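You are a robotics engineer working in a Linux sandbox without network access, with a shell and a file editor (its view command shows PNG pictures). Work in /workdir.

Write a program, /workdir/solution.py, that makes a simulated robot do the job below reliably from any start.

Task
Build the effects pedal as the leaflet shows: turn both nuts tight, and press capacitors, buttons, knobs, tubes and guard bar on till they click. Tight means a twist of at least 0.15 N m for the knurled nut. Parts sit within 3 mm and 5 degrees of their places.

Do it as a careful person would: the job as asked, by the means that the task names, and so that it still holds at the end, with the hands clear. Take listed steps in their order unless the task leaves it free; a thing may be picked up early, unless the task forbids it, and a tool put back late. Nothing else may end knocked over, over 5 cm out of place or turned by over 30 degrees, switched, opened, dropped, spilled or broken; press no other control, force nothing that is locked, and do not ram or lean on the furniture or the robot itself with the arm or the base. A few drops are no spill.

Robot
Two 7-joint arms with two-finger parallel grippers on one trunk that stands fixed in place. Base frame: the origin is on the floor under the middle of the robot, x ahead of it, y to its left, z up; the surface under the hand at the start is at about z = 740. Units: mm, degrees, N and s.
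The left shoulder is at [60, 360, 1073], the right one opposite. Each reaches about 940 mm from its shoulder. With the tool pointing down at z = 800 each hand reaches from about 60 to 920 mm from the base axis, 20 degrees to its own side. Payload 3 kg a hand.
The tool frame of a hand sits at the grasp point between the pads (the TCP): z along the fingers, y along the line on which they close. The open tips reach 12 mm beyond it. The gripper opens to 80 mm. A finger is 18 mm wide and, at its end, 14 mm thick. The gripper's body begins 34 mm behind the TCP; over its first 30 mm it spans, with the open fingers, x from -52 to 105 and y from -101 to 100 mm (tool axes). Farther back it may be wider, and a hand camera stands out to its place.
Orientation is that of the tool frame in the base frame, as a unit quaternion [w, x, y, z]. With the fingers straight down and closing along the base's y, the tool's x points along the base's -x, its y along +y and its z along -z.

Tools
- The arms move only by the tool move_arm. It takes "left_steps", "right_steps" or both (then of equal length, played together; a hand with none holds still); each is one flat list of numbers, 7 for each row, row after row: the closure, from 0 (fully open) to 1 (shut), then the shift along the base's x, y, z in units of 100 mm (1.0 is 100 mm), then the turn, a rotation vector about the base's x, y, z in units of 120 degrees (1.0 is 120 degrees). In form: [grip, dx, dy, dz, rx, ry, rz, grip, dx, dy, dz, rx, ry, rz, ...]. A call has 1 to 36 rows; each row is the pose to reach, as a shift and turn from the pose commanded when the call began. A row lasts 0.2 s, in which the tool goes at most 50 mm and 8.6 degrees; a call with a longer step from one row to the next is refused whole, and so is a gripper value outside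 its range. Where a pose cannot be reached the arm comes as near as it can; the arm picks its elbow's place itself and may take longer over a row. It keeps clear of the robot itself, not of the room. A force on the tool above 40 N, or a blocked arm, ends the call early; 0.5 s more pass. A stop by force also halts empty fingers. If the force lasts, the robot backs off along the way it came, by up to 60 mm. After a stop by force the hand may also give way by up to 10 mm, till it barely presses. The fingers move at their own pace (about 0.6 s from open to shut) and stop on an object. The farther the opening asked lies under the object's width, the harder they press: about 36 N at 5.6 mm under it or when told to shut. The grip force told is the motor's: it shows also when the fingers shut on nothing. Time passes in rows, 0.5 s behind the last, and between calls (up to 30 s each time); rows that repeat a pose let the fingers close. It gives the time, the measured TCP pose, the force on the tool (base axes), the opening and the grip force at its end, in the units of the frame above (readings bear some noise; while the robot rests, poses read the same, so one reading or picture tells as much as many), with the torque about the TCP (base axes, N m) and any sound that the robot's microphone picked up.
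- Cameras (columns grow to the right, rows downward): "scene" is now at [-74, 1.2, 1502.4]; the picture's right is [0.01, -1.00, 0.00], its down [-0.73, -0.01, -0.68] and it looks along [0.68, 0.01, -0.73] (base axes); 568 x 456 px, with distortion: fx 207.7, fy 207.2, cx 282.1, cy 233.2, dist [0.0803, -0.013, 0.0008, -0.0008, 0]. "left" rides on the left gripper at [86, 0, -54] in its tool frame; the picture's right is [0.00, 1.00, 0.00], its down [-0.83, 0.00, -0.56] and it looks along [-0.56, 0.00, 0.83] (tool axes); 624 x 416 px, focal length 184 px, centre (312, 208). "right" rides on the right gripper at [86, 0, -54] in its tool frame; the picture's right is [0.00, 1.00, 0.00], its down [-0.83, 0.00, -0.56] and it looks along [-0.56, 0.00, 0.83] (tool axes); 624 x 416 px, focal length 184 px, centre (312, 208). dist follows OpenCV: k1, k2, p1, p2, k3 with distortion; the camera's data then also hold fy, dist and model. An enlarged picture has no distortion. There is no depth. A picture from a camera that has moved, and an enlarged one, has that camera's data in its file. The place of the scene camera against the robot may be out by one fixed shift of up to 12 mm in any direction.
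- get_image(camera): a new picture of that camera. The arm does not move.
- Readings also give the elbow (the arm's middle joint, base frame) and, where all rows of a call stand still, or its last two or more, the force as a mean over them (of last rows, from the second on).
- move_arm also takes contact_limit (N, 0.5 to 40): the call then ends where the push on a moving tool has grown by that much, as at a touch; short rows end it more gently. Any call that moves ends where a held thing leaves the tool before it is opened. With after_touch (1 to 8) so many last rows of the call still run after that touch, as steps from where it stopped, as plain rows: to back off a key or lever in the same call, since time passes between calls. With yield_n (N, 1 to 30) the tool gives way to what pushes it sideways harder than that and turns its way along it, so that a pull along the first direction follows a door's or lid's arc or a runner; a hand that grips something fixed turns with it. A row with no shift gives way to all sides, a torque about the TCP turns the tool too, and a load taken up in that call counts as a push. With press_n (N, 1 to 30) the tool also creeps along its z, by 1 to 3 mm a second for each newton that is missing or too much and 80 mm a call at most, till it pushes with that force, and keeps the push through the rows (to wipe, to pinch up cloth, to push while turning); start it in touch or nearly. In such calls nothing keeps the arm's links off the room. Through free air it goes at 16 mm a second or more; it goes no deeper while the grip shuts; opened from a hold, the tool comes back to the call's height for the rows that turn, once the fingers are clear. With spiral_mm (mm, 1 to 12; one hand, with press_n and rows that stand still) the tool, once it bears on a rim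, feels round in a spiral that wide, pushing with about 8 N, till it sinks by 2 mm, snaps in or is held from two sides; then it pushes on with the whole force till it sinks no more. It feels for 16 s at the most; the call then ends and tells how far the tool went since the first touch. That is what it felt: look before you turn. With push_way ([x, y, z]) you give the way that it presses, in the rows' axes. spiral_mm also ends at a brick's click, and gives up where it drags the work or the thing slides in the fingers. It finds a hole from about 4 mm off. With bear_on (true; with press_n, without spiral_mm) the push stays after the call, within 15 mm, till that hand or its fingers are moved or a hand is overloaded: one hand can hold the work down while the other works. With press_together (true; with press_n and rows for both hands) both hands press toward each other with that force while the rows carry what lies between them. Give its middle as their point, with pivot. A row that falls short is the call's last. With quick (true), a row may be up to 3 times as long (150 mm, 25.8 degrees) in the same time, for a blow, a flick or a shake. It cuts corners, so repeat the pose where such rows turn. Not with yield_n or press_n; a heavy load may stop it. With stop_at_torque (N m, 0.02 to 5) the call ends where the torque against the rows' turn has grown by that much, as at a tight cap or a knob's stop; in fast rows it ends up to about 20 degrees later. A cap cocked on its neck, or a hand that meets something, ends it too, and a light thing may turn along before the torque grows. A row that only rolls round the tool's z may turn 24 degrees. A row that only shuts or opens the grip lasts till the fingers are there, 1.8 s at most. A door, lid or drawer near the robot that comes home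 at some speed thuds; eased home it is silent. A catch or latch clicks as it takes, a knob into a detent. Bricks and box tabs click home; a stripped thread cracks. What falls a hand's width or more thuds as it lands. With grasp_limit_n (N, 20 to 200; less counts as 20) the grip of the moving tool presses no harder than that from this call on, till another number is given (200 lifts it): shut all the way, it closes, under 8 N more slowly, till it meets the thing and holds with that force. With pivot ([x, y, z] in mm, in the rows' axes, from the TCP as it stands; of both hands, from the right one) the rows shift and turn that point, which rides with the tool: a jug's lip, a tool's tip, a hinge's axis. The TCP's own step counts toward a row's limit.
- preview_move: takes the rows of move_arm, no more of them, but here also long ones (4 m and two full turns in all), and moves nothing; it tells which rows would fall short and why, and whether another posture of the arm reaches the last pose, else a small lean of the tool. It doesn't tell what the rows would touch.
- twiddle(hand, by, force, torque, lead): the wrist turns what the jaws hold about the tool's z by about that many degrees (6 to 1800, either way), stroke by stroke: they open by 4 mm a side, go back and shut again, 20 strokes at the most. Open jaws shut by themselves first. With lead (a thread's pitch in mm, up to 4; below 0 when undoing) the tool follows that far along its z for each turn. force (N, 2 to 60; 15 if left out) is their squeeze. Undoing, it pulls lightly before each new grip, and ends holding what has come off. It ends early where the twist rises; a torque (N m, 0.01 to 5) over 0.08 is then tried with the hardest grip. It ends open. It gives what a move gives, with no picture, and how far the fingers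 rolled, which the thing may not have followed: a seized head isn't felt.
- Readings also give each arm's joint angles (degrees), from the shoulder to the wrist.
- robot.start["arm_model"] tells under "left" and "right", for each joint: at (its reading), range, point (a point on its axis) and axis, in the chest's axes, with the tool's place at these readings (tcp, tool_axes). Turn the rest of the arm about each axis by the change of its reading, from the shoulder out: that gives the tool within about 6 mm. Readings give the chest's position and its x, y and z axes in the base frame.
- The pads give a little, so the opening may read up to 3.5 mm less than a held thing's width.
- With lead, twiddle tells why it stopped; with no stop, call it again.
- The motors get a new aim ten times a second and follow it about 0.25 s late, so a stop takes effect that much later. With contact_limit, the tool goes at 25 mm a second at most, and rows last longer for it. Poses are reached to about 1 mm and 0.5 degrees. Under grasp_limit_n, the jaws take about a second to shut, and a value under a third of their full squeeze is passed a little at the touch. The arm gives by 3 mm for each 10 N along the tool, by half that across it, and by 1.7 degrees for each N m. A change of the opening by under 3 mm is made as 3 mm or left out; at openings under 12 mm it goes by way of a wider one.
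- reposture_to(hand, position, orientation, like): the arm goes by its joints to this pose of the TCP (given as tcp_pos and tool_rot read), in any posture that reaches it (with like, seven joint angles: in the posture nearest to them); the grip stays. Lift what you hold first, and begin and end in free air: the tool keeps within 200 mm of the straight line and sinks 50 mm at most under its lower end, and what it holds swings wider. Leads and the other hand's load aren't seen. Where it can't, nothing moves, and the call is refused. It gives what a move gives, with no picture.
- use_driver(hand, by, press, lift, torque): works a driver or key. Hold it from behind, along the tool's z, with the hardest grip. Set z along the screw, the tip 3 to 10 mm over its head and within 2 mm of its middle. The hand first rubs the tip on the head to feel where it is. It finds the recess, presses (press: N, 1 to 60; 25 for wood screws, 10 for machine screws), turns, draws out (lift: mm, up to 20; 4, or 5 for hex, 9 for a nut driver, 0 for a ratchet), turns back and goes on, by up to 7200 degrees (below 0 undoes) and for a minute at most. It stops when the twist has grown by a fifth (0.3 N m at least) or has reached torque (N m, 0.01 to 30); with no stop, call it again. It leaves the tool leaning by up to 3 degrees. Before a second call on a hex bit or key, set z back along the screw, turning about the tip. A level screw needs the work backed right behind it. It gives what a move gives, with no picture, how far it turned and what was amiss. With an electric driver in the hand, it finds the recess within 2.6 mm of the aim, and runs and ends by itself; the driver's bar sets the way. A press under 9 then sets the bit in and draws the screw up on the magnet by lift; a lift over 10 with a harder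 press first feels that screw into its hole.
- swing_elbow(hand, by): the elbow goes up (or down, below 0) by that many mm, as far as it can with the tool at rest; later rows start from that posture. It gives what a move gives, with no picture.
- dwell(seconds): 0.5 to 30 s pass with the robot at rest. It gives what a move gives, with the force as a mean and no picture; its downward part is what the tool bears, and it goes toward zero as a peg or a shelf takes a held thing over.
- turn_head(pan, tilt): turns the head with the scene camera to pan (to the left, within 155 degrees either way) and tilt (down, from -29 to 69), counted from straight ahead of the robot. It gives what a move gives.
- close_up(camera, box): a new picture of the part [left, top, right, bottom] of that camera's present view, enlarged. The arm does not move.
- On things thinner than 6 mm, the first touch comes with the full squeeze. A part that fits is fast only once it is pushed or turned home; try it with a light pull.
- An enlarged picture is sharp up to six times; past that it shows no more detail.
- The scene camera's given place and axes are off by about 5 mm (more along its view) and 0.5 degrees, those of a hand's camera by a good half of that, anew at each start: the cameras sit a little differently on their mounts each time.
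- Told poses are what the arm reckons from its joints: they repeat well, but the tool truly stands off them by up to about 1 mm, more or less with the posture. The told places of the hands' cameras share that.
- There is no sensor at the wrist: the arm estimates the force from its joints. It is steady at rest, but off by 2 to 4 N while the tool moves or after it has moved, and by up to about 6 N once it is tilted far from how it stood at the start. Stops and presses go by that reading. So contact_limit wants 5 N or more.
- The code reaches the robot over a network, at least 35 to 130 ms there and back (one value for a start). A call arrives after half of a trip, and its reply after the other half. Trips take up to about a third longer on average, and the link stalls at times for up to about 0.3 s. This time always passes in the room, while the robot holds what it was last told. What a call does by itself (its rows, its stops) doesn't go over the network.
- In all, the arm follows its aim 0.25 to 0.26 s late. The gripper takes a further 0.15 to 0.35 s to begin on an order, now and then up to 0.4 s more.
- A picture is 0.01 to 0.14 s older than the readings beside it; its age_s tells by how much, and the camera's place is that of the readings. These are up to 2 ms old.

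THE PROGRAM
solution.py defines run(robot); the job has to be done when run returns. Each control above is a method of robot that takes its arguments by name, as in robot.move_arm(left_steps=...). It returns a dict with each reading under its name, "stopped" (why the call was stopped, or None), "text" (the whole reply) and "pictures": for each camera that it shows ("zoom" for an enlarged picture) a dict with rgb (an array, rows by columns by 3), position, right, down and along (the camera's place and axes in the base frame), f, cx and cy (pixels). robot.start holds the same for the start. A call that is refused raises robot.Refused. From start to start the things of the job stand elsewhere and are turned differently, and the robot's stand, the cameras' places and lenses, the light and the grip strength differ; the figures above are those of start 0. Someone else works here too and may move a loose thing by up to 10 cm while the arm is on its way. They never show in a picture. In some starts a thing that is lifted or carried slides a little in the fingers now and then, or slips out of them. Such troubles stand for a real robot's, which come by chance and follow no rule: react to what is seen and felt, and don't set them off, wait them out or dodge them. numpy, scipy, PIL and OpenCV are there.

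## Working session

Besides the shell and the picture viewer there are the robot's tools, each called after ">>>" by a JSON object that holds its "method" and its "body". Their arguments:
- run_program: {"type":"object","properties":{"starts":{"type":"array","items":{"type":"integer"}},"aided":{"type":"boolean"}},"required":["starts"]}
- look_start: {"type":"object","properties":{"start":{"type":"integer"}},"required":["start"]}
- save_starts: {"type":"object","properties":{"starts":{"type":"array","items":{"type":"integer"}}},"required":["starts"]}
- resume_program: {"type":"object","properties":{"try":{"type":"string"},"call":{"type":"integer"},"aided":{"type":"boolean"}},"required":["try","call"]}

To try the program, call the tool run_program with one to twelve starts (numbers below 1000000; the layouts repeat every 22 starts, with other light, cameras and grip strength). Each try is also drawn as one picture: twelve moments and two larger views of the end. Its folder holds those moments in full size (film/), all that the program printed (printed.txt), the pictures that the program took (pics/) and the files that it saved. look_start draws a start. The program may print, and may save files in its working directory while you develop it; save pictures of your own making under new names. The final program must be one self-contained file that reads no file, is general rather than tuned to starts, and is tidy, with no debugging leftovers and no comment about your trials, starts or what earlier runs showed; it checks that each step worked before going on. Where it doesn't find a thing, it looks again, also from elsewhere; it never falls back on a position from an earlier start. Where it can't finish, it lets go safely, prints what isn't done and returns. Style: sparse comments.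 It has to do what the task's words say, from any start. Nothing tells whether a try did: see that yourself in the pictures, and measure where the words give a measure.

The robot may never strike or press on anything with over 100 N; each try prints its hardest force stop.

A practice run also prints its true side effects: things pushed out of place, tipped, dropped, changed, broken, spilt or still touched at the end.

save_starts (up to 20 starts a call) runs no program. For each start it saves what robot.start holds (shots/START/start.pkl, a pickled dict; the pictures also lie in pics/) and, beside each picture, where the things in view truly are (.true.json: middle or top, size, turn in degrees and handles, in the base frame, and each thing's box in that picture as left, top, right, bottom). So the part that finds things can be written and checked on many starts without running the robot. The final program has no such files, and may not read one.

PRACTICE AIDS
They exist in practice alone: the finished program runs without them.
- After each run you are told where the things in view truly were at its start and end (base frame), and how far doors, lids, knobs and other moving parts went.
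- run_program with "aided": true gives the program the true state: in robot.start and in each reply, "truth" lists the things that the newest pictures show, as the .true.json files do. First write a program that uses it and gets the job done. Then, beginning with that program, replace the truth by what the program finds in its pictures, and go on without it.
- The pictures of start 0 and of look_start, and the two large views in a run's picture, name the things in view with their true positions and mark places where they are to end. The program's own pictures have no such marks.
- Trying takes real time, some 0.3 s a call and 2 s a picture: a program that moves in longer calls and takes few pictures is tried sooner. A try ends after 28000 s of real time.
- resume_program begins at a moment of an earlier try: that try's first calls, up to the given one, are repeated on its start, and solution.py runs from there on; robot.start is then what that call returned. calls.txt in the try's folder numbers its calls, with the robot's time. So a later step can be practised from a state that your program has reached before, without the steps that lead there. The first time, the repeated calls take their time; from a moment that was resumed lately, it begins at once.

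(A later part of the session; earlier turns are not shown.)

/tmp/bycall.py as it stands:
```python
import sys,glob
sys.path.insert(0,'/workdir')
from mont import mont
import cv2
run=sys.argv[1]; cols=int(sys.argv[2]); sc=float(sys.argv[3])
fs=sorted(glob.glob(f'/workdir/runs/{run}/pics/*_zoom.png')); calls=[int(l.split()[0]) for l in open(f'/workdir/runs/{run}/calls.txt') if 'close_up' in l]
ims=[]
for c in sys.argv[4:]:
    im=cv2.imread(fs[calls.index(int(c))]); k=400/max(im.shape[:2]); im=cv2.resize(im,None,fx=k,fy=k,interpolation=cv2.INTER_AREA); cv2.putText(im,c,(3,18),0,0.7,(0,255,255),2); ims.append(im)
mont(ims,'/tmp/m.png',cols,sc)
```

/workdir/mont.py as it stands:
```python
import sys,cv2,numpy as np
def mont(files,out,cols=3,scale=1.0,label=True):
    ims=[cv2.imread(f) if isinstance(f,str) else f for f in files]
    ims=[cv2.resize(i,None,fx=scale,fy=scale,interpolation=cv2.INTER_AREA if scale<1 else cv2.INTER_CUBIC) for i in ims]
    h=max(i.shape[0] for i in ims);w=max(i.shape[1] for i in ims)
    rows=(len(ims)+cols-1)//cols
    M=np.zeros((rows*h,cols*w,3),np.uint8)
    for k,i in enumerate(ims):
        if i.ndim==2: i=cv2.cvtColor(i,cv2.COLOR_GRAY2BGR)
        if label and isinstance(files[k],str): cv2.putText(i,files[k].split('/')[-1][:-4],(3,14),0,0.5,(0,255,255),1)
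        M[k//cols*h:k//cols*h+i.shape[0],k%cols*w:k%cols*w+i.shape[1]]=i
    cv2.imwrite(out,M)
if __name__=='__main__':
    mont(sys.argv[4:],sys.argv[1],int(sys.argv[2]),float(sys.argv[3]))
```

View /workdir/runs/043_start165/film.png

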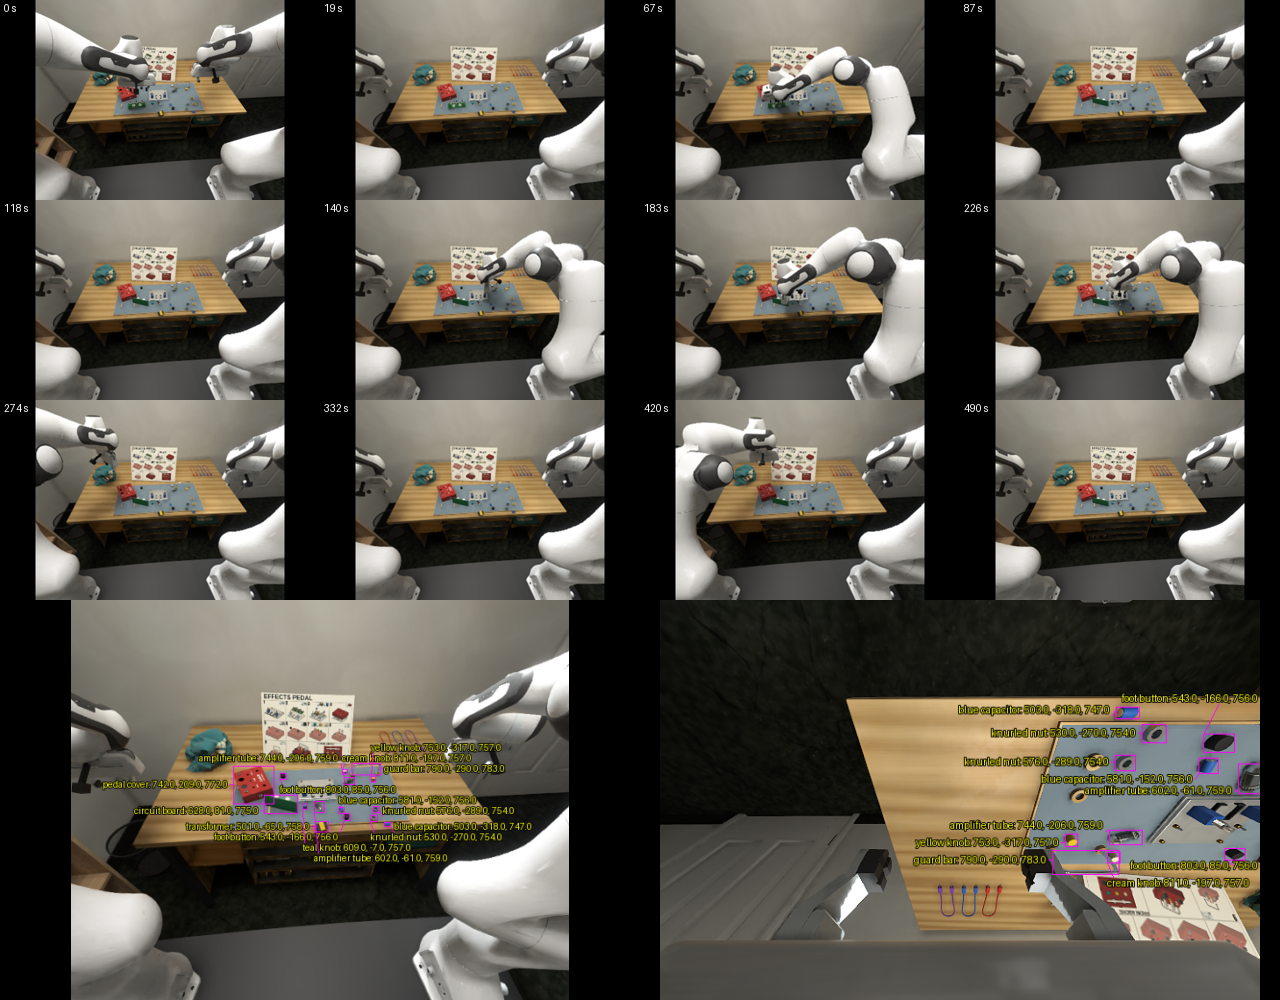

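```bash
cd /workdir; cat src/65_watch*; cat src/70_job*
```

```text
# ---------------------------------------------------------------- keeping track

# Places for the hands to look from: ahead of the pedal, to its side, above it, and their yaw.
STATIONS = ((-65, 170, 310, 0), (90, 230, 260, 0), (-150, 60, 290, -20), (20, 330, 280, -50))


class Watcher(Mover):
    """Keeps the picture of the bench up to date."""

    def __init__(self, robot):
        super().__init__(robot)
        self.seats = leaflet_steps()
        self.base = None

    @property
    def pedal(self):
        return [self.base] + [seat.thing for seat in self.seats if seat.thing]

    @property
    def outline(self):
        return np.concatenate([thing.points for thing in self.pedal])

    def member(self, kind):
        return next(thing for thing in self.pedal if thing.kind is kind)

    def place(self, seat):
        return self.member(seat.host).pose @ seat.place

    def pedal_model(self, shown=None):
        """The whole pedal in the frame of its base; with the edges of just one part, if that is given."""
        members = [(thing, self.base.pose.inv @ thing.pose) for thing in self.pedal]
        return Model([Placed(solid, pose) for thing, pose in members for solid in thing.kind.opaque],
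                     lambda eye: [moved(np.concatenate(thing.kind.edges(pose.inv @ eye)), pose)
                                  for thing, pose in members if shown in (None, thing)])

    def move_pedal(self, pose):
        for thing in self.pedal[1:]:
            thing.pose = pose @ (self.base.pose.inv @ thing.pose)
        self.base.pose = pose

    def look_at_pedal(self, arm):
        picture = arm.look(self.outline, 4)
        if arm.load:
            picture.blinds.append((arm.pose @ arm.in_hand, arm.load.kind.solids))
        return picture

    def sight_pedal(self, pictures, radius=6):
        """Takes the pedal's place from pictures; tells whether they show it."""
        model, step, swivel = self.pedal_model(), 2 if radius < 20 else 4, min(radius, 42)
        pose = Pose((*self.base.pose.p[:2], self.bench.level), turn(Z, bearing(self.base.pose.R[:, 0])))
        poses = [pose.nudged(vec(0, 0, 0, 0, 0, yaw)) for yaw in np.arange(-swivel, swivel + 1, 1.5 * step)]
        starts = [pose, sweep(model, poses, pictures, level_shifts(radius, step), step)[0]]
        fit = max((Fit(model, start, pictures, (4, 4, 0.3, 0.1, 0.1, 3), (1.5 * step, 2, 1.2, 0.8, 0.6)) for start in starts),
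                  key=lambda f: f.quality)
        log('pedal', [p.id for p in pictures], fit.quality, fit.seen, self.base.pose.gap(fit.pose), 'z', fit.pose.p[2] - self.bench.level)  #DEV
        if fit.quality > 0.4:
            self.move_pedal(fit.pose)
        return fit.quality > 0.4 or radius < 18 and self.sight_pedal(pictures, 18)

    def relocate_pedal(self):
        for sides, radius in ((None, 18), (None, 130), ([90, 270], 130)):
            if self.sight_pedal([self.view(self.outline, 200 + radius, radius, sides, self.pedal)], radius):
                return
        raise Trouble("the pedal is nowhere to be seen")

    def sight_member(self, thing, pictures, spread):
        """Where one part of the pedal shows, given the place of the rest."""
        model, relative = self.pedal_model(thing), self.base.pose.inv @ thing.pose
        own = Model([Placed(solid, relative.inv) for solid in model.opaque],
                    lambda eye: [moved(e, relative.inv) for e in model.edges(relative @ eye)], chrome=thing.kind.chrome)
        fit = Fit(own, thing.pose, pictures, spread, (2.5, 1.5, 0.9, 0.6) if spread[2] > 1 else (1.2, 0.8, 0.6))
        log('member', thing.kind.name, fit.quality, fit.seen, thing.pose.gap(fit.pose))  #DEV
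        return fit

    def sight_load(self, arm):
        """Takes the load's place between the pads from a picture; it may have slid down or swung."""
        kind, tool = arm.load.kind, arm.pose
        if kind is BAR and abs(arm.in_hand.R[0, 1]) > 0.9 and abs(arm.in_hand.R[2, 2]) > 0.6:
            return self.sight_collar(arm)
        model, expected = kind.untoned if kind.size < 75 else kind, tool @ arm.in_hand
        picture = arm.look(expected @ kind.points, 8)

        def fitted(pose, swivel):
            spread = (3, 3, 3, 4, 4, 4) if kind.big else (1, 0.4, 1, 0.3, swivel, 0.3)
            spread = (1, 0.1, 1, 3, 2, 0.3) if kind is BAR else spread
            return Fit(model, tool.inv @ pose, [picture], spread, (2, 1.2, 0.8, 0.5), held=True)

        fit = fitted(expected, 0.5)
        log('load', picture.id, kind.name, fit.quality, fit.seen, arm.in_hand.gap(aligned(kind, fit.pose, arm.in_hand)), true_of(kind.name, (tool @ fit.pose).p))  #DEV
        if fit.quality < 0.75:
            turns, pivot = [turn(tool.R[:, 1], a) for a in (0, -6, 6, -12, 12, -20, 20, -30, 30)], tool.p
            if kind is BAR:
                turns += [turn(np.cross(expected.R[:, 0], tool.R[:, 1]), a) for a in range(-39, 40, 3)]
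                pivot = expected @ (arm.in_hand.inv.p * vec(0, 1, 1))
            swung = [Pose(pivot, R) @ Pose(-pivot) @ expected for R in turns]
            slides = grid(np.arange(0, 10, 1.2), (-1.5, 0, 1.5)) @ vec(-rise(tool), np.cross(rise(tool), tool.R[:, 1]))
            starts = sweep(model, swung, [picture], slides, 1.6)[:len(swung) // 3]
            slid = max((fitted(pose, 2) for pose in starts), key=lambda f: f.quality)
            if slid.quality > max(fit.quality + 0.2, 0.55 if kind is BAR else 0.7):
                fit = slid
                log('SLID', fit.quality, fit.seen, arm.in_hand.gap(aligned(kind, fit.pose, arm.in_hand)), true_of(kind.name, (tool @ fit.pose).p))  #DEV
        if fit.quality > 0.55:
            arm.in_hand = aligned(kind, fit.pose, arm.in_hand)

    def sight_collar(self, arm):
        """The bar hangs end-on to the camera; the collar of its near leg shows how far it has rolled and slid."""
        pose = arm.pose @ arm.in_hand
        eye = pose.inv @ (arm.pose @ EYE)
        centre, ring = vec(0, 58 * np.sign(eye[1]), -29), rim(1, 0, ANY, n=48)[:, 0]
        ring = ring[~hidden(centre + 4.9 * ring, eye, BAR.solids[:3], 0)]
        shifts = grid(np.arange(-10, 10.1, 0.25), np.arange(-6, 6.1, 0.25), [0])
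        picture = arm.look(pose @ centre, 25)

        def grey(r):
            uv = picture.project(pose @ (centre + shifts[:, None] + r * ring))
            return picture.sample(uv, picture.greyness)[..., 0].mean(1) / 100

        merit = (grey(4.4) + grey(5.1)) / 2 - (2 * grey(3.2) + grey(6.3)) / 3
        across, along, _ = shifts[merit.argmax()]
        log('collar', picture.id, merit.max(), across, along, true_of('guard bar', pose @ (-9 * Z)))  #DEV
        if merit.max() > 0.33:
            arm.in_hand = arm.in_hand @ Pose((0, along, 19), turn(Y, -np.degrees(across / 48))) @ Pose(-19 * Z)

    def set_camera(self, arm):
        """Learns how the camera sits on the hand from where it shows the open pads."""
        picture = arm.look(arm.pose @ grid((-9, 9), (-55, 55), (-7, 12)), 4)
        picture.blinds, model, steps = (), pad_model(arm.width), np.arange(-8, 8.1, 1.25)
        start = sweep(model, [picture.tool], [picture], grid(steps, steps, steps), 1.25)[0]
        fit = Fit(model, start, [picture], (4, 4, 4, 0.2, 0.2, 0.2), (1.5, 1, 0.6, 0.5))
        log('pads', arm.name, fit.quality, picture.tool.gap(fit.pose))  #DEV
        if fit.quality > 0.75:
            arm.mount.pose = fit.pose.inv @ picture.camera
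        return fit.quality > 0.75

    def level_camera(self, arm):
        """Turns the camera about the pads till the base lies level; gives the base's pose."""
        tools = [Pose(self.base.pose.p + vec(-back, arm.side * aside, 200) - R @ EYE, R)
                 for back, aside, lean, yaw in grid((55, 90, 130), (0, 50), (0, -15), (0, -25, -50))
                 for R in [turn(Z, yaw * arm.side) @ turn(Y, lean) @ DOWN]]
        tools.sort(key=lambda tool: arm.strain(tool) + angle(tool @ EYE - self.base.pose.p, Z) / 10)
        for tool in tools[:9:4]:
            self.go(arm, tool)
            if self.set_camera(arm):
                break
        picture = arm.look(self.base.points, 18)
        start = locate(BASE, self.base.pose.p, [picture], self.bench, 20).pose
        fit = Fit(BASE, start, [picture], (5, 5, 5, 1.5, 1.5, 2), (4, 3, 2, 1.2, 0.8, 0.6))
        if fit.quality < 0.4:
            raise Lost("the base is not where it seemed to be")
        tool = picture.tool.p
        level = Pose(tool, swing(fit.pose.axis, Z)) @ Pose(-tool)
        arm.mount.pose = picture.tool.inv @ level @ picture.camera
        log('level', arm.name, fit.quality, (level @ fit.pose).p, rotvec(level.R))  #DEV
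        return level @ fit.pose

    def find_base(self):
        for x, y in ((480, 200), (620, 180), (380, 260), (560, 330)):
            found = []
            for arm in self.arms:
                self.travel(arm, Pose((x, arm.side * y, self.bench.level + 330), downward(0)))
            for arm in self.arms:
                picture = arm.look(grid((x - 110, x + 360), (-220, 220), [self.bench.level]))
                if not arm.mount.cast.any():
                    arm.mount.cast = mat_tint(picture, self.bench.cells[::6, ::6].reshape(-1, 3))
                found += View([picture], self.bench).sightings(BASE, 4)
            log('find', [(round(t.score, 2), t.pose.p.round()) for t in found])  #DEV
            if found and best(found).score > 0.4:
                return best(found)
        raise Trouble("the pedal's base is nowhere to be seen")

    def set_up(self):
        """Finds the pedal's base, learns the cameras from it, and maps the bench around it."""
        self.base = self.find_base()
        self.bench.things = [self.base]
        poses = [self.level_camera(arm) for arm in self.arms]
        self.base.pose = poses[0].toward(poses[1], 0.5)
        self.bench = bench = Bench(self.base.pose.p.copy())
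        bench.things, tiles, wide = [self.base], [], []
        for arm, pictures in self.overview(*STATIONS[0]):
            tiles.append(pictures)
            wide.append(arm.look(arm.pose @ grid([0], (-900, 900), [0])))
            arm.mount.cast = mat_tint(wide[-1], bench.middle + grid(range(-130, 131, 10), range(-250, 251, 10), [0]))
        bench.things.append(find_leaflet(bench, wide))
        find_mat(bench, [View(pictures, bench, 0) for pictures in tiles])
        views = [View(pictures, bench) for pictures in tiles]
        wanted = {STAND: 1} | Counter(seat.kind for seat in self.seats if seat.kind is not BAR)
        take_stock(bench, views, wanted)
        bench.things += find_holders(bench, views)
        self.search(wanted, wanted, STATIONS[1:])

    def overview(self, ahead, aside, height, yaw):
        """Each arm with its pictures of its half of the bench."""
        x, y, z = middle = self.bench.middle
        for arm in self.arms:
            tool = Pose((np.clip(x + ahead, 330, 780), y + arm.side * aside, z + height), downward(yaw * arm.side))
            if np.isfinite(arm.strain(tool)):
                arm.opening = 80
                self.go(arm, tool)
                yield arm, [arm.look(middle + grid(xs, arm.side * vec(*ys), [0]))
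                            for xs in ((-240, -5), (-35, 215)) for ys in ((-60, 180), (150, 400))]

    def rounds(self, stations):
        """Views of the bench from one place after another; in between, views on and around the pedal."""
        for k, station in enumerate(stations):
            yield [View(pictures, self.bench) for _, pictures in self.overview(*station)]
            for side in (180, 90, 270, 0) if k == 1 else ():
                pictures = [self.view(self.outline, 210, 45, [side], self.pedal)]
                top = [thing for thing in self.pedal if thing.kind.deck][-1]
                yield [View(pictures, self.bench), View(pictures, self.bench, on=top)]

    def search(self, wanted, needed, stations):
        """Looks for the wanted things till those of the needed kinds are all found."""
        rounds = self.rounds(stations)
        log('stock', *[f'{t.kind.name[:5]} {t.score:.2f} {t.pose.p.round()}' for t in self.bench.things if not t.fixed])  #DEV
        while any(sum(thing.sure for thing in self.bench.of(kind)) < wanted[kind] for kind in needed):
            views = next(rounds, None)
            if views is None:
                return self.bench.mistakes.clear()
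            take_stock(self.bench, views, wanted)
            log('stock', *[f'{t.kind.name[:5]} {t.score:.2f} {t.pose.p.round()}' for t in self.bench.things if not t.fixed])  #DEV

    def survey(self, needed):
        """Finds the pedal and the loose parts afresh, above all those of one kind."""
        self.relocate_pedal()
        wanted = {STAND: 1} | Counter(seat.kind for seat in self.seats)
        doubted = [Thing(BAR, bar.pose, SURE) for bar in self.bench.of(BAR) if not bar.fixed and needed is not BAR]
        self.bench.things = [thing for thing in self.bench.things if thing.fixed] + doubted
        self.search(wanted, [needed], STATIONS)

    def landmark(self, thing):
        """What shows best where a thing is: for the bar its stand, as long as it is in there."""
        stands = self.bench.of(STAND) if thing.kind is BAR and thing.pose.axis[2] > 0.9 else []
        return next((stand for stand in stands if norm(stood(stand).p - thing.pose.p) < 12), thing)

    def blinded(self, picture, own):
        """The picture, less what other things hide."""
        picture.blinds = [*picture.blinds, *((t.pose, t.kind.opaque) for t in self.bench.things
                                             if t.kind.big and t not in own and t.kind.edges)]
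        return picture

    def update(self, thing, pictures, radius=8):
        """Takes a thing's place from close pictures; tells whether they show it."""
        shown = self.landmark(thing)
        pictures = [self.blinded(picture, [thing, shown]) for picture in pictures]
        seen = refine(shown, pictures, self.bench, radius)
        log('see', thing.kind.name, [p.id for p in pictures], seen.score, seen.pose.p, shown.pose.gap(aligned(seen.kind, seen.pose, shown.pose)), 'tilt', angle(seen.pose.axis, Z), true_of(thing.kind.name, seen.pose.p))  #DEV
        rivals = (BUTTON, CREAM_KNOB) if thing.kind is NUT and not thing.inspected else ()
        if seen.score < FAINT or any(refine(Thing(kind, seen.pose), pictures, self.bench).score > max(seen.score, 0.68)
                                     for kind in rivals):
            return False
        shown.pose = aligned(shown.kind, seen.pose, shown.pose)
        if shown is not thing:
            thing.pose = aligned(BAR, stood(shown), thing.pose)
        return True

    def inspect(self, thing):
        """Makes sure of a thing from close by: where it lies, which end is its top, and what lies next to it."""
        kind, bench = thing.kind, self.bench
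        own = [thing, self.landmark(thing)]
        distance, thing.inspected = 130 + 0.9 * kind.size, False

        def telling(angles):
< truncated lines 266-526 >
...se

    def press(self, arm, bottom):
        """Pushes straight down in steps, then rocks a little, till it clicks or the hand is down at the bottom."""
        start = aim = arm.pose.p
        sways = [0 * X] * 3 + [2 * way for way in (X, -X, Y, -Y)]
        for _ in range(24):
            if self.clicked or not sways or arm.pose.p[2] < bottom:
                break
            lacking = PRESS - arm.force[2]
            step = 0.8 * (start + sways[0] - arm.pose.p)
            step[2] = -np.clip(0.7 * lacking, -3, 3)
            if lacking < 3:
                sways.pop(0)
            reply = arm.play([arm.pose.shifted(step)] * 2)
            aim = arm.pose.p if reply["stopped"] else aim + step
            log('pressed', arm.force, arm.pose.p - start, 'aim', aim - start, self.clicked)  #DEV
        if aim is not start:
            arm.move(arm.pose.shifted(arm.pose.p - aim), step=6)

    def insert(self, arm, seat, place):
        """Takes the load into its seat, and presses on it if it is to click; tells whether it went in."""
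        entered = self.enter(arm, seat, place)
        if entered and seat.snaps:
            self.press(arm, (place @ arm.in_hand.inv).p[2] - 3)
        return entered

    def take_back_nut(self, arm):
        """A nut that slides down its stem and meets no thread is upside down, which pictures don't tell."""
        nut = arm.load
        arm.move(arm.pose.shifted(HOVER * Z), step=6)
        self.set_aside(arm)
        nut.pose, nut.felt = flipped(nut.pose), True
        raise Trouble("the nut was upside down")

    def seat_load(self, arm):
        """Brings the load into a seat and lets go of it; gives that seat."""
        thing = arm.load
        for _ in range(2):
            seat, attitude = self.line_up(arm)
            try:
                inserted = self.insert(arm, seat, self.place(seat) @ attitude)
            except Lost as slip:
                thing.pose = (self.place(seat) @ attitude).shifted(0.6 * seat.entry * Z)
                self.bench.things.append(thing)
                raise Trouble(str(slip)) from slip
            if inserted and thing.kind is NUT and (arm.pose @ arm.in_hand).p[2] < self.place(seat).p[2] + 3:
                self.take_back_nut(arm)
            if inserted:
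                self.let_go(arm, 10 if thing.kind is NUT else 4.4)
                thing.pose, thing.fixed, seat.thing = self.place(seat) @ attitude, True, thing
                return seat
            log('RETRY')  #DEV
            arm.move(arm.pose.shifted((seat.entry + 10) * Z), step=6)
        raise Trouble(f"the {thing.kind.name} does not go into its place")

    def run_down(self, arm, p, step):
        """One stroke on the nut under the hand, with a light grip; tells whether the nut stopped and the pads rode up on it."""
        opening, stopped = arm.opening, False
        arm.roll(p + 1.8 * Z, 130)
        widths = [arm.grip(0, squeeze=20)]
        for off in range(130 - step, -131, -step):
            arm.roll(p + (1.8 - (130 - off) / 360) * Z, off)
            widths.append(arm.width)
            if stopped := widths[-1] > min(widths) + 0.7:
                break
        arm.grip(opening)
        log('nut stroke', widths, arm.pose.p - p, DEV['nut'](self, arm, p, step))  #DEV
        return stopped

    def wring(self, arm, p):
        """Turns the stopped nut with the full grip till its flats force the pads apart; tells whether it came to that.
        The squeeze times the width of a flat is more than the twist that is asked for."""
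        opening, on_flats, tight = arm.opening, 0, False
        arm.roll(p + 2 * Z, 50)
        arm.grip(0)
        widths = [arm.width]  #DEV
        for _ in range(18):
            on_flats += arm.width < ON_FLATS
            if tight := on_flats > 6 or on_flats > 1 and arm.width > ON_FLATS:
                break
            arm.play([(arm.pose @ Pose(R=turn(Z, 5))).shifted(-0.25 * Z)] * 2)
            widths.append(arm.width)  #DEV
        log('F', arm.force)  #DEV
        arm.grip(opening)
        log('nut stroke HARD', widths, arm.pose.p - p, DEV['nut'](self, arm, p, 5))  #DEV
        return tight

    def tighten(self, arm, p):
        return any(self.run_down(arm, p, step) for step in [260] * 8 + [26] * 4) and self.wring(arm, p)

    def press_home(self, arm, tool):
        """Presses a part that stands in its seat with the shut fingertips; tells whether it clicked."""
        self.rig.heard = ""
        self.lower(arm, tool.shifted(-5 * Z), -Z)
        self.press(arm, tool.p[2] - 5)
        log('PRESS HOME', arm.pose.p - tool.p, self.clicked)  #DEV
        return self.clicked

    def shown_at(self, thing, arm, sides):
        """The pose in which pictures show a part that has just been let go, or None if it is not about its seat."""
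        pictures = [self.look_at_pedal(arm)]
        if not self.sight_pedal(pictures):
            self.relocate_pedal()
        for aside in (0, *sides):
            if aside:
                side = bearing(pictures[0].camera.p - thing.pose.p) + aside
                pictures.append(self.view(self.outline, 190, 4, [side], self.pedal))
                self.sight_pedal(pictures)
            fit = self.sight_member(thing, pictures, (0.7, 0.7, 4, 2, 2, 2))
            if fit.quality > 0.45:
                return fit.pose
        return None

    def check(self, arm, seat, fast):
        """Lifts the hand off a part, and judges it by its looks and by whether it felt fast."""
        thing, seat.done = seat.thing, seat.snaps and fast
        arm.move(arm.pose.shifted((HOVER + 20) * arm.grasp.way_out(arm.pose)), step=12)
        DEV['tag'] = 'done'  #DEV
        shown = self.shown_at(thing, arm, () if seat.done else (70, -70))
        off = shown and thing.pose.gap(shown)
        there = norm(off[:3]) < 2.5 and norm(off[3:]) < 3 if shown else thing.kind is NUT
        seat.done = seat.done or there and (fast or seat.snaps and seat.tries > 0 and off[2] < 1)
        seat.tries += 1
        log('DONE' if seat.done else 'NOT DONE', thing.kind.name, true_of(thing.kind.name, thing.pose.p), 't', DEV['t'])  #DEV
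        if seat.done and not seat.snaps and thing.kind is not NUT:
            thing.pose = shown
        upright = shown and norm(off[:2]) < 2.5 and norm(off[3:]) < 6
        started = seat.snaps and seat.tries < 2 and (upright or not shown) or thing.kind is NUT and (upright or fast)
        if not seat.done and not started:
            thing.pose, thing.fixed, seat.thing, seat.tries = shown or thing.pose, False, None, 0
            raise Trouble(f"the {thing.kind.name} does not sit in its place")

    def mount(self, arm):
        seat = self.seat_load(arm)
        fast = self.clicked or not seat.snaps
        if seat.kind is NUT:
            fast = self.tighten(arm, vec(*arm.pose.p[:2], (seat.thing.pose @ seating_grasps(NUT)[0].hold).p[2]))
        self.check(arm, seat, fast)

    def finish(self, seat):
        """Goes back to a part that is in its seat but not yet fast."""
        thing = seat.thing
        grasps = (seating_grasps if seat.kind is NUT else pressing_grasps)(seat.kind)
        reach = best_reach(self.bench, [(arm, grasp, grasp.cost) for arm in self.arms for grasp in grasps],
                           alike(seat.kind, thing.pose), own=thing)
        if not reach:
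            raise Trouble(f"no hand gets at the {seat.kind.name}")
        arm, hold = reach.arm, thing.pose.inv @ reach.tool
        arm.grasp, arm.opening = reach.grasp, reach.opening
        self.go(arm, reach.tool.shifted(HOVER * Z))
        if not self.sight_pedal([self.look_at_pedal(arm)]):
            raise Lost("the pedal is not where it was")
        tool = thing.pose @ hold
        arm.approach(tool.shifted((seat.entry + 3) * Z))
        if seat.kind is NUT:
            fast = self.lower(arm, tool.shifted(1.5 * Z), -Z) < 3 and self.tighten(arm, tool.p)
        else:
            fast = self.press_home(arm, tool)
        self.check(arm, seat, fast)


# ---------------------------------------------------------------- the job


class Job(Fitter):
    """Works through the leaflet, and gets over what comes between."""

    def __init__(self, robot):
        super().__init__(robot)
        self.current, self.misses = None, Counter()

    def loose(self, kind):
        return [thing for thing in self.bench.of(kind) if not thing.fixed]

    def on_pedal(self, thing):
        return bool((abs(self.base.pose.inv @ thing.pose.p)[:2] < BASE.deck.hi[:2]).all())

    def advance(self, kind):
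        """Takes one part of a kind a stage further, if one is left: to its seat, or to where it can be taken for it."""
        seats = [seat for seat in self.seats if seat.kind is kind and not seat.done]
        started = next((seat for seat in seats if seat.thing), None)
        if started and started.tries > 3:
            raise Stuck(f"the {kind.name} does not become fast")
        if started:
            self.finish(started)
        elif seats:
            self.bring(kind)
        return bool(seats)

    def bring(self, kind):
        if not self.loose(kind):
            self.misses[kind] += 1
            raise (Lost if self.misses[kind] < 3 else Stuck)(f"no {kind.name} is to be found")
        thing = self.current = min(self.loose(kind), key=lambda t: t.setbacks - t.score - t.inspected / 2 - 3 * self.on_pedal(t))
        planner = self.planner(thing)
        if not thing.inspected:
            self.inspect(thing)
        reach = planner.pick(thing.pose)
        log('PLAN', kind.name, thing.pose.p, reach and (reach.arm.name, round(float(reach.cost), 1), reach.opening), 't', DEV['t'])  #DEV
        awkward = not reach or reach.cost > AWKWARD and not thing.carried and kind is not BAR
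        if awkward and self.carry(thing, planner.pick):
            return
        if not reach:
            return self.make_room(thing)
        arm, lying = reach.arm, planner.lying(thing.pose)
        self.pick(thing, reach)
        if lying:
            arm = self.hand_over(arm, planner.taking(self.rig.other(arm))[0])
        if planner.seating(arm, arm.grasp):
            self.mount(arm)
        else:
            self.set_aside(arm, planner.pick)

    def make_room(self, thing):
        """Moves away a neighbour that keeps the hands from a part."""
        def gap(other):
            return other.distance(thing.points).min()

        def in_the_way(others):
            return fetching(self.bench.with_things(t for t in self.bench.things if t not in others), self.arms, thing)

        near = [t for t in self.bench.things if t is not thing and not t.fixed and gap(t) < 100]
        if near and in_the_way(near):
            berth = self.bench.with_things([*self.bench.things, obstacle(Post(40, (-10, 10)), Pose(thing.pose.p), 42)])
            for other in sorted(near, key=lambda t: (not in_the_way([t]), t.kind.big, gap(t))):
                self.current = other
                self.inspect(other)
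                if self.carry(other, bench=berth):
                    return
        self.current = thing
        raise Trouble(f"there is no way to take the {thing.kind.name}")

    def grown(self, thing):
        """The bench with the pedal as it will be when it is the part's turn, and a little nearer to the part."""
        things = [t for t in self.bench.things if t not in self.pedal and (t.fixed or t.kind.round or t.kind is BAR)]
        hosts = {BASE: self.base.pose.shifted(4 * unit((thing.pose.p - self.base.pose.p) * vec(1, 1, 0)))}
        things.append(Thing(BASE, hosts[BASE]))
        for seat in self.seats[:max(k for k, s in enumerate(self.seats) if s.kind is thing.kind)]:
            hosts[seat.kind] = hosts[seat.host] @ seat.place
            things.append(Thing(seat.kind, hosts[seat.kind]))
        return self.bench.with_things(things)

    def endangered(self, thing):
        """Whether a small part lies so close to the pedal that the hands couldn't get at it later."""
        if not thing.kind.round or thing.fixed or self.base.distance(thing.points).min() > 100:
            return False
        reach = fetching(self.grown(thing), self.arms, thing)
        return not reach or reach.cost > 12

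    def clear_around(self):
        """Moves away one endangered part; tells whether there was one."""
        for thing in [t for t in self.bench.things if not t.cleared and t.setbacks < 2]:
            thing.cleared = not self.endangered(thing)
            if not thing.cleared:
                log('CLEAR', thing.kind.name, thing.pose.p)  #DEV
                self.current = thing
                self.inspect(thing)
                grown = self.grown(thing)
                self.carry(thing, bench=grown.with_things({*grown.things, *self.bench.things}))
                thing.cleared = True
                return True
        return False

    def persist(self, step, kind, tries):
        """Repeats a step while it finds work. After a trouble frees the hands, and looks round if things have moved."""
        stale = None
        for _ in range(tries):
            self.current = None
            try:
                self.free_hands()
                if stale:
                    self.survey(stale)
                    stale = None
                if not step():
                    return True
            except Trouble as trouble:
                print(f"Setback: {trouble}.")
                log('TROUBLE', trouble)  #DEV
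                DEV['troubles'] = DEV.get('troubles', 0) + 1  #DEV
                if DEV['troubles'] > 9 and step != self.withdraw: raise Stuck('too many troubles')  #DEV
                if isinstance(trouble, Lost):
                    stale = self.current.kind if self.current else stale or kind
                if self.current:
                    self.current.setbacks, self.current.inspected = self.current.setbacks + 1, False
            except (AttributeError, TypeError, ValueError, IndexError, KeyError, NameError, StopIteration, cv2.error):  #DEV
                log('BUG', __import__('traceback').format_exc())  #DEV
        return False

    def work(self):
        if not self.persist(self.set_up, None, 3):
            raise Stuck("the pedal's base is not to be found")
        dump_bench(self)  #DEV
        for kind, count in Counter(seat.kind for seat in self.seats).items():
            if kind in (BOARD, COVER):
                self.persist(self.clear_around, kind, 10)
            if not self.persist(lambda: self.advance(kind), kind, 6 + 7 * count):
                raise Stuck(f"the {kind.name} could not be fitted")

    def withdraw(self):
        for arm in self.arms:
            self.park(arm)


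def run(robot):
    job = Job(robot)
    DEV['job'] = job  #DEV
    try:
        job.work()
    except Stuck as reason:
        print(f"Stopped: {reason}.")
    job.persist(job.withdraw, None, 6)
    missing = [seat.kind.name for seat in job.seats if not seat.done]
    print("Not done: " + ", ".join(missing) if missing else "The pedal is built.")
```

```bash
cd /workdir; ls runs | tail -15; ls runs/043_start164; cat runs/043_start164/printed.txt | head -60; python /tmp/bycall.py 043_start164 4 1 11 13 15 16 45 46 48 49
```

```text
040_start154
041_start154
042_start154
043_start154
043_start155
043_start156
043_start157
043_start158
043_start159
043_start160
043_start161
043_start162
043_start163
043_start164
043_start165
calls.txt
film
film.png
pics
printed.txt
solution.py
Setback: the circuit board does not go into its place.
Setback: the circuit board does not go into its place.
Setback: the circuit board does not go into its place.
Setback: the circuit board does not go into its place.
Setback: the circuit board does not go into its place.
Setback: the circuit board does not go into its place.
Setback: the pedal is not where it was.
Setback: the circuit board does not go into its place.
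Setback: the pedal is not where it was.
Setback: the circuit board does not go into its place.
Setback: the circuit board does not go into its place.
Setback: the circuit board does not go into its place.
Setback: the circuit board does not go into its place.
Stopped: the circuit board could not be fitted.
Not done: circuit board, transformer, capacitor, capacitor, cover, nut, nut, button, button, cream knob, yellow knob, teal knob, tube, tube, guard bar
```

View /tmp/m.png

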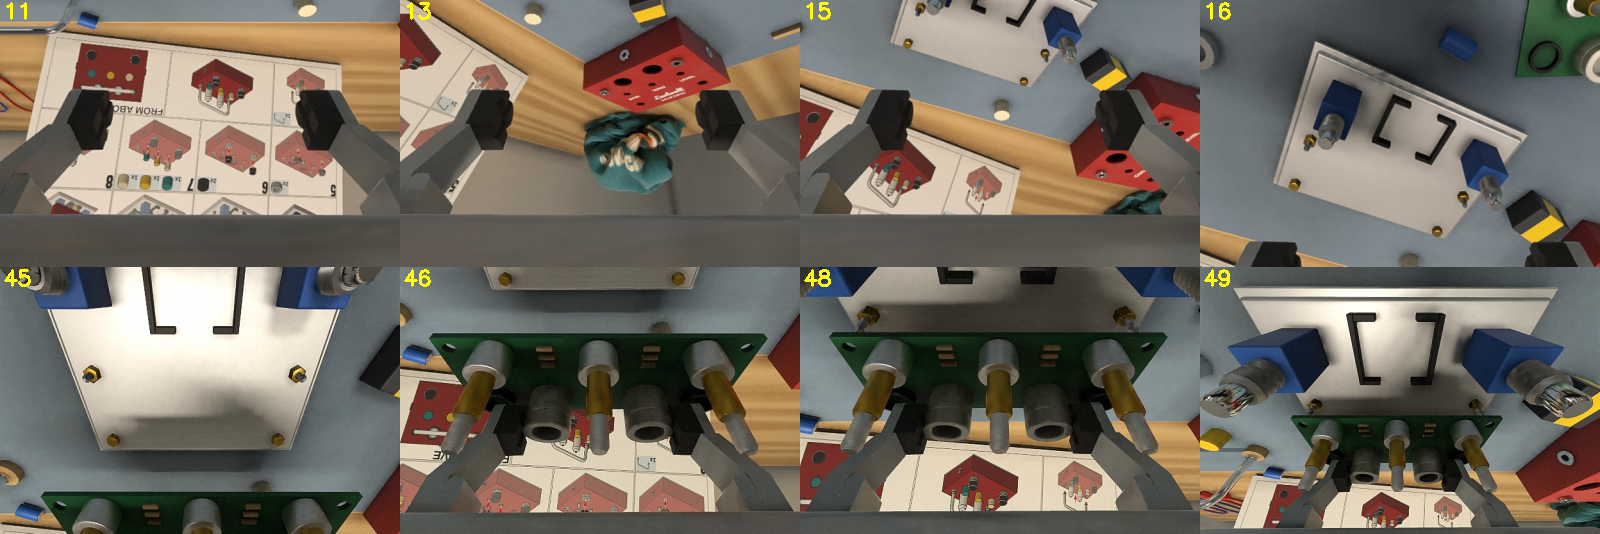

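```bash
cd /workdir; sed -n 255,420p src/65_watch*; echo ------; sed -n 1,125p src/70_job*
```

```text
            thing.pose = aligned(BAR, stood(shown), thing.pose)
        return True

    def inspect(self, thing):
        """Makes sure of a thing from close by: where it lies, which end is its top, and what lies next to it."""
        kind, bench = thing.kind, self.bench
        own = [thing, self.landmark(thing)]
        distance, thing.inspected = 130 + 0.9 * kind.size, False

        def telling(angles):
            return [bearing(s * thing.pose.axis) + 90 * (kind is TUBE) + a for s in SIDES for a in angles]

        def see(pictures, radius):
            if not self.update(thing, pictures, radius):
                bench.mistakes.append((kind, thing.pose.p))
                raise Lost(f"the {kind.name} is not where it was seen")
            thing.pose, clarity = right_way_round(thing, pictures)
            log('marks', clarity, thing.pose.axis)  #DEV
            return clarity > 0.5

        lying = kind.round and kind is not NUT and abs(thing.pose.axis[2]) < 0.6
        pictures = [self.view(thing.points, distance, 14 if kind.big else 32, telling((-25, 25)) if lying else None, own)]
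        clear = see(pictures, 10)
        tilted = not lies_flat(thing, bench, 8 if kind.big else 3)
        if not clear or (tilted or kind is BAR) and own[1] is thing:
            first = bearing(pictures[0].camera.p - thing.pose.p)
            sides = [first - 80, first + 80] if clear else [a for a in telling((-30, 0, 30)) if abs(wrap(a - first)) > 40]
            pictures.append(self.view(thing.points, distance, 25, sides, own))
            see(pictures, 8)
        for other in bench.things:
            if other not in own and not other.fixed and other.kind is not BAR and other.distance(thing.points).min() < 45:
                fit = Fit(other.kind, other.pose, pictures[:1], (2, 2, 0.5, 2, 2, 3), (2.5, 1.5, 1))
                if fit.quality > 0.55 and fit.seen > 0.4:
                    other.pose = fit.pose
        thing.inspected = True
------


# ---------------------------------------------------------------- handling parts


class Handler(Watcher):
    """Picks parts up, passes them from hand to hand and puts them down."""

    def lower(self, arm, goal, way):
        """Goes gently along a way to the goal; gives how far short of it a touch stopped the hand."""
        arm.move(goal, step=3, contact_limit=7)
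        return float((goal.p - arm.pose.p) @ way)

    def take(self, arm, thing, grasp):
        opening = arm.opening
        width = arm.grip(0)
        if not grasp.least < width < grasp.width + 3:
            if width < 3:
                self.bench.mistakes.append((thing.kind, thing.pose.p))
            arm.grip(opening)
            raise Lost(f"the fingers shut at {width:.0f} mm on the {thing.kind.name}")
        arm.load, arm.grasp, arm.balks = thing, grasp, 0
        arm.in_hand = aligned(thing.kind, arm.pose.inv @ thing.pose, grasp.hold.inv)
        arm.in_hand.p[1] -= (arm.in_hand @ grasp.hold.p)[1]

    def let_go(self, arm, gap):
        thing, arm.load = arm.load, None
        thing.pose = arm.pose @ arm.in_hand
        self.bench.things.append(thing)
        arm.grip(arm.grasp.width + (4 if arm.grasp.in_holes else gap))

    def pick(self, thing, reach):
        arm, up = reach.arm, reach.grasp.way_out(reach.tool)
        arm.opening = reach.opening
        self.go(arm, reach.tool.shifted(HOVER * up))
        before, shown = thing.pose, self.landmark(thing)
        hidden_share = self.bench.screened(shown.points, arm.pose @ EYE, [thing, shown])
        there = hidden_share > 0.3 or self.update(thing, [arm.look(shown.points, 10)], 6)
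        if not there or norm(before.gap(thing.pose)[:3]) > 7 or norm(before.gap(thing.pose)[3:]) > 12:
            if thing.setbacks < 2:
                raise Trouble(f"the {thing.kind.name} seems to have moved")
            thing.pose = before
        tool = thing.pose @ before.inv @ reach.tool
        clear = min(HOVER - 5, thing.bounds[1][2] - (tool @ finger_points(0))[:, 2].min() + 4)
        arm.move(tool.shifted(HOVER * up), step=10)
        arm.approach(tool.shifted((10 if reach.grasp.in_holes else clear) * up), -up)
        short = self.lower(arm, tool, -up)
        log('pick', thing.kind.name, arm.name, 'short', short, arm.pose.gap(tool))  #DEV
        if short > 3:
            arm.failures.append(reach.tool)
            raise Lost(f"the fingers met something beside the {thing.kind.name}")
        self.take(arm, thing, reach.grasp)
        self.bench.things.remove(thing)
        arm.origin, up = arm.pose @ arm.in_hand, up if shown is thing else Z
        arm.move(arm.pose.shifted(10 * up), step=5)
        arm.move(tool.shifted(HOVER * up), step=12)

    def put_down(self, arm, pose):
        thing = arm.load
        self.go(arm, pose.shifted(HOVER * Z) @ arm.in_hand.inv)
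        self.sight_load(arm)
        tool = pose @ arm.in_hand.inv
        arm.approach(tool.shifted(12 * Z))
        self.lower(arm, tool.shifted(-0.8 * Z), -Z)
        self.let_go(arm, 8)
        if arm.grasp.tipped is not None and self.landmark(thing) is thing:
            thing.pose = at_rest(thing.kind, thing.pose, self.bench)
        thing.inspected = False
        arm.move(arm.pose.shifted(HOVER * arm.grasp.way_out(arm.pose)), step=12)

    def set_aside(self, arm, onward=None):
        """Puts the load down on a free spot, or else back where it came from. The bar rather goes into its stand."""
        bench, thing, grasp = self.bench, arm.load, arm.grasp
        back = arm.origin and best_reach(bench, [(arm, grasp, 0)], alike(thing.kind, arm.origin), [4], [thing])
        spot = back if back and thing.kind is BAR and back.pose.axis[2] > 0.9 else None
        spot = spot or onward and putting(bench, arm, grasp, thing, onward) or putting(bench, arm, grasp, thing) or back
        if not spot:
            raise Trouble(f"there is no place for the {thing.kind.name}")
        self.put_down(arm, spot.pose)

    def put_straight_down(self, arm):
        """The last resort for a load that can't be taken anywhere."""
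        name = arm.load.kind.name
        self.lower(arm, Pose((*arm.pose.p[:2], self.bench.level), arm.pose.R), -Z)
        self.let_go(arm, 8)
        arm.move(arm.pose.shifted(HOVER * arm.grasp.way_out(arm.pose)), step=12)
        raise Lost(f"the {name} had to be put down where it was")

    def carry(self, thing, onward=None, bench=None):
        """Moves a part to a better place, if there is a way to; tells whether there was."""
        reach = fetching(self.bench, self.arms, thing)
        if upset(thing):
            onward = None if thing.kind.round else lambda pose: fetching(self.bench, self.arms, Thing(thing.kind, pose))
        spot = reach and putting(bench or self.bench, reach.arm, reach.grasp, thing, onward)
        log('CARRY', thing.kind.name, reach and (reach.arm.name, round(float(reach.cost), 1), reach.opening, round(angle(reach.tool.axis, -Z))), 'to', spot and spot.pose.p)  #DEV
        if spot:
            self.pick(thing, reach)
            self.put_down(reach.arm, spot.pose)
            thing.carried = True
        return bool(spot)

    def hand_over(self, giver, grasp):
        """The giver holds the part out aslant, beside the pedal, and the other hand takes it by its top."""
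        taker, thing = self.rig.other(giver), giver.load
        y = self.base.pose.p[1]
        centre = vec(590, y - 150 * np.sign(y), self.bench.level + 140)
        yaw = 0 if thing.kind is BAR else 90 * giver.side
        wanted = Pose(centre, turn(X, 45 * giver.side) @ downward(yaw)) @ grasp.hold.inv
        self.go(giver, min((wanted @ Pose(R=turn(Z, a)) @ giver.grasp.hold for a in (0, 180)), key=lambda t: t.axis[2]))
        self.sight_load(giver)
        thing.pose = aligned(thing.kind, giver.pose @ giver.in_hand, wanted)
        out, depth = thing.pose.axis, 18 if thing.kind is BAR else thing.kind.half
        taker.opening = grasp.width + 14
        self.travel(taker, (thing.pose @ grasp.hold).shifted((depth + 72) * out))
        try:
            taker.move((thing.pose @ grasp.hold).shifted((depth + 22) * out), step=15)
            picture = taker.look(thing.points, 8)
            model = BAR if thing.kind is BAR else thing.kind.untoned
            fit = Fit(model, thing.pose, [picture], (1.5, 1.5, 1.5, 1, 1, 1), (3, 2, 1.2, 0.8, 0.5))
            log('handover', picture.id, fit.quality, fit.seen, thing.pose.gap(fit.pose), true_of(thing.kind.name, fit.pose.p))  #DEV
            if fit.quality > 0.35:
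                thing.pose = aligned(thing.kind, fit.pose, thing.pose)
            tool = thing.pose @ grasp.hold
            taker.approach(tool.shifted((depth + 3) * out), -out)
            self.lower(taker, tool, -out)
```

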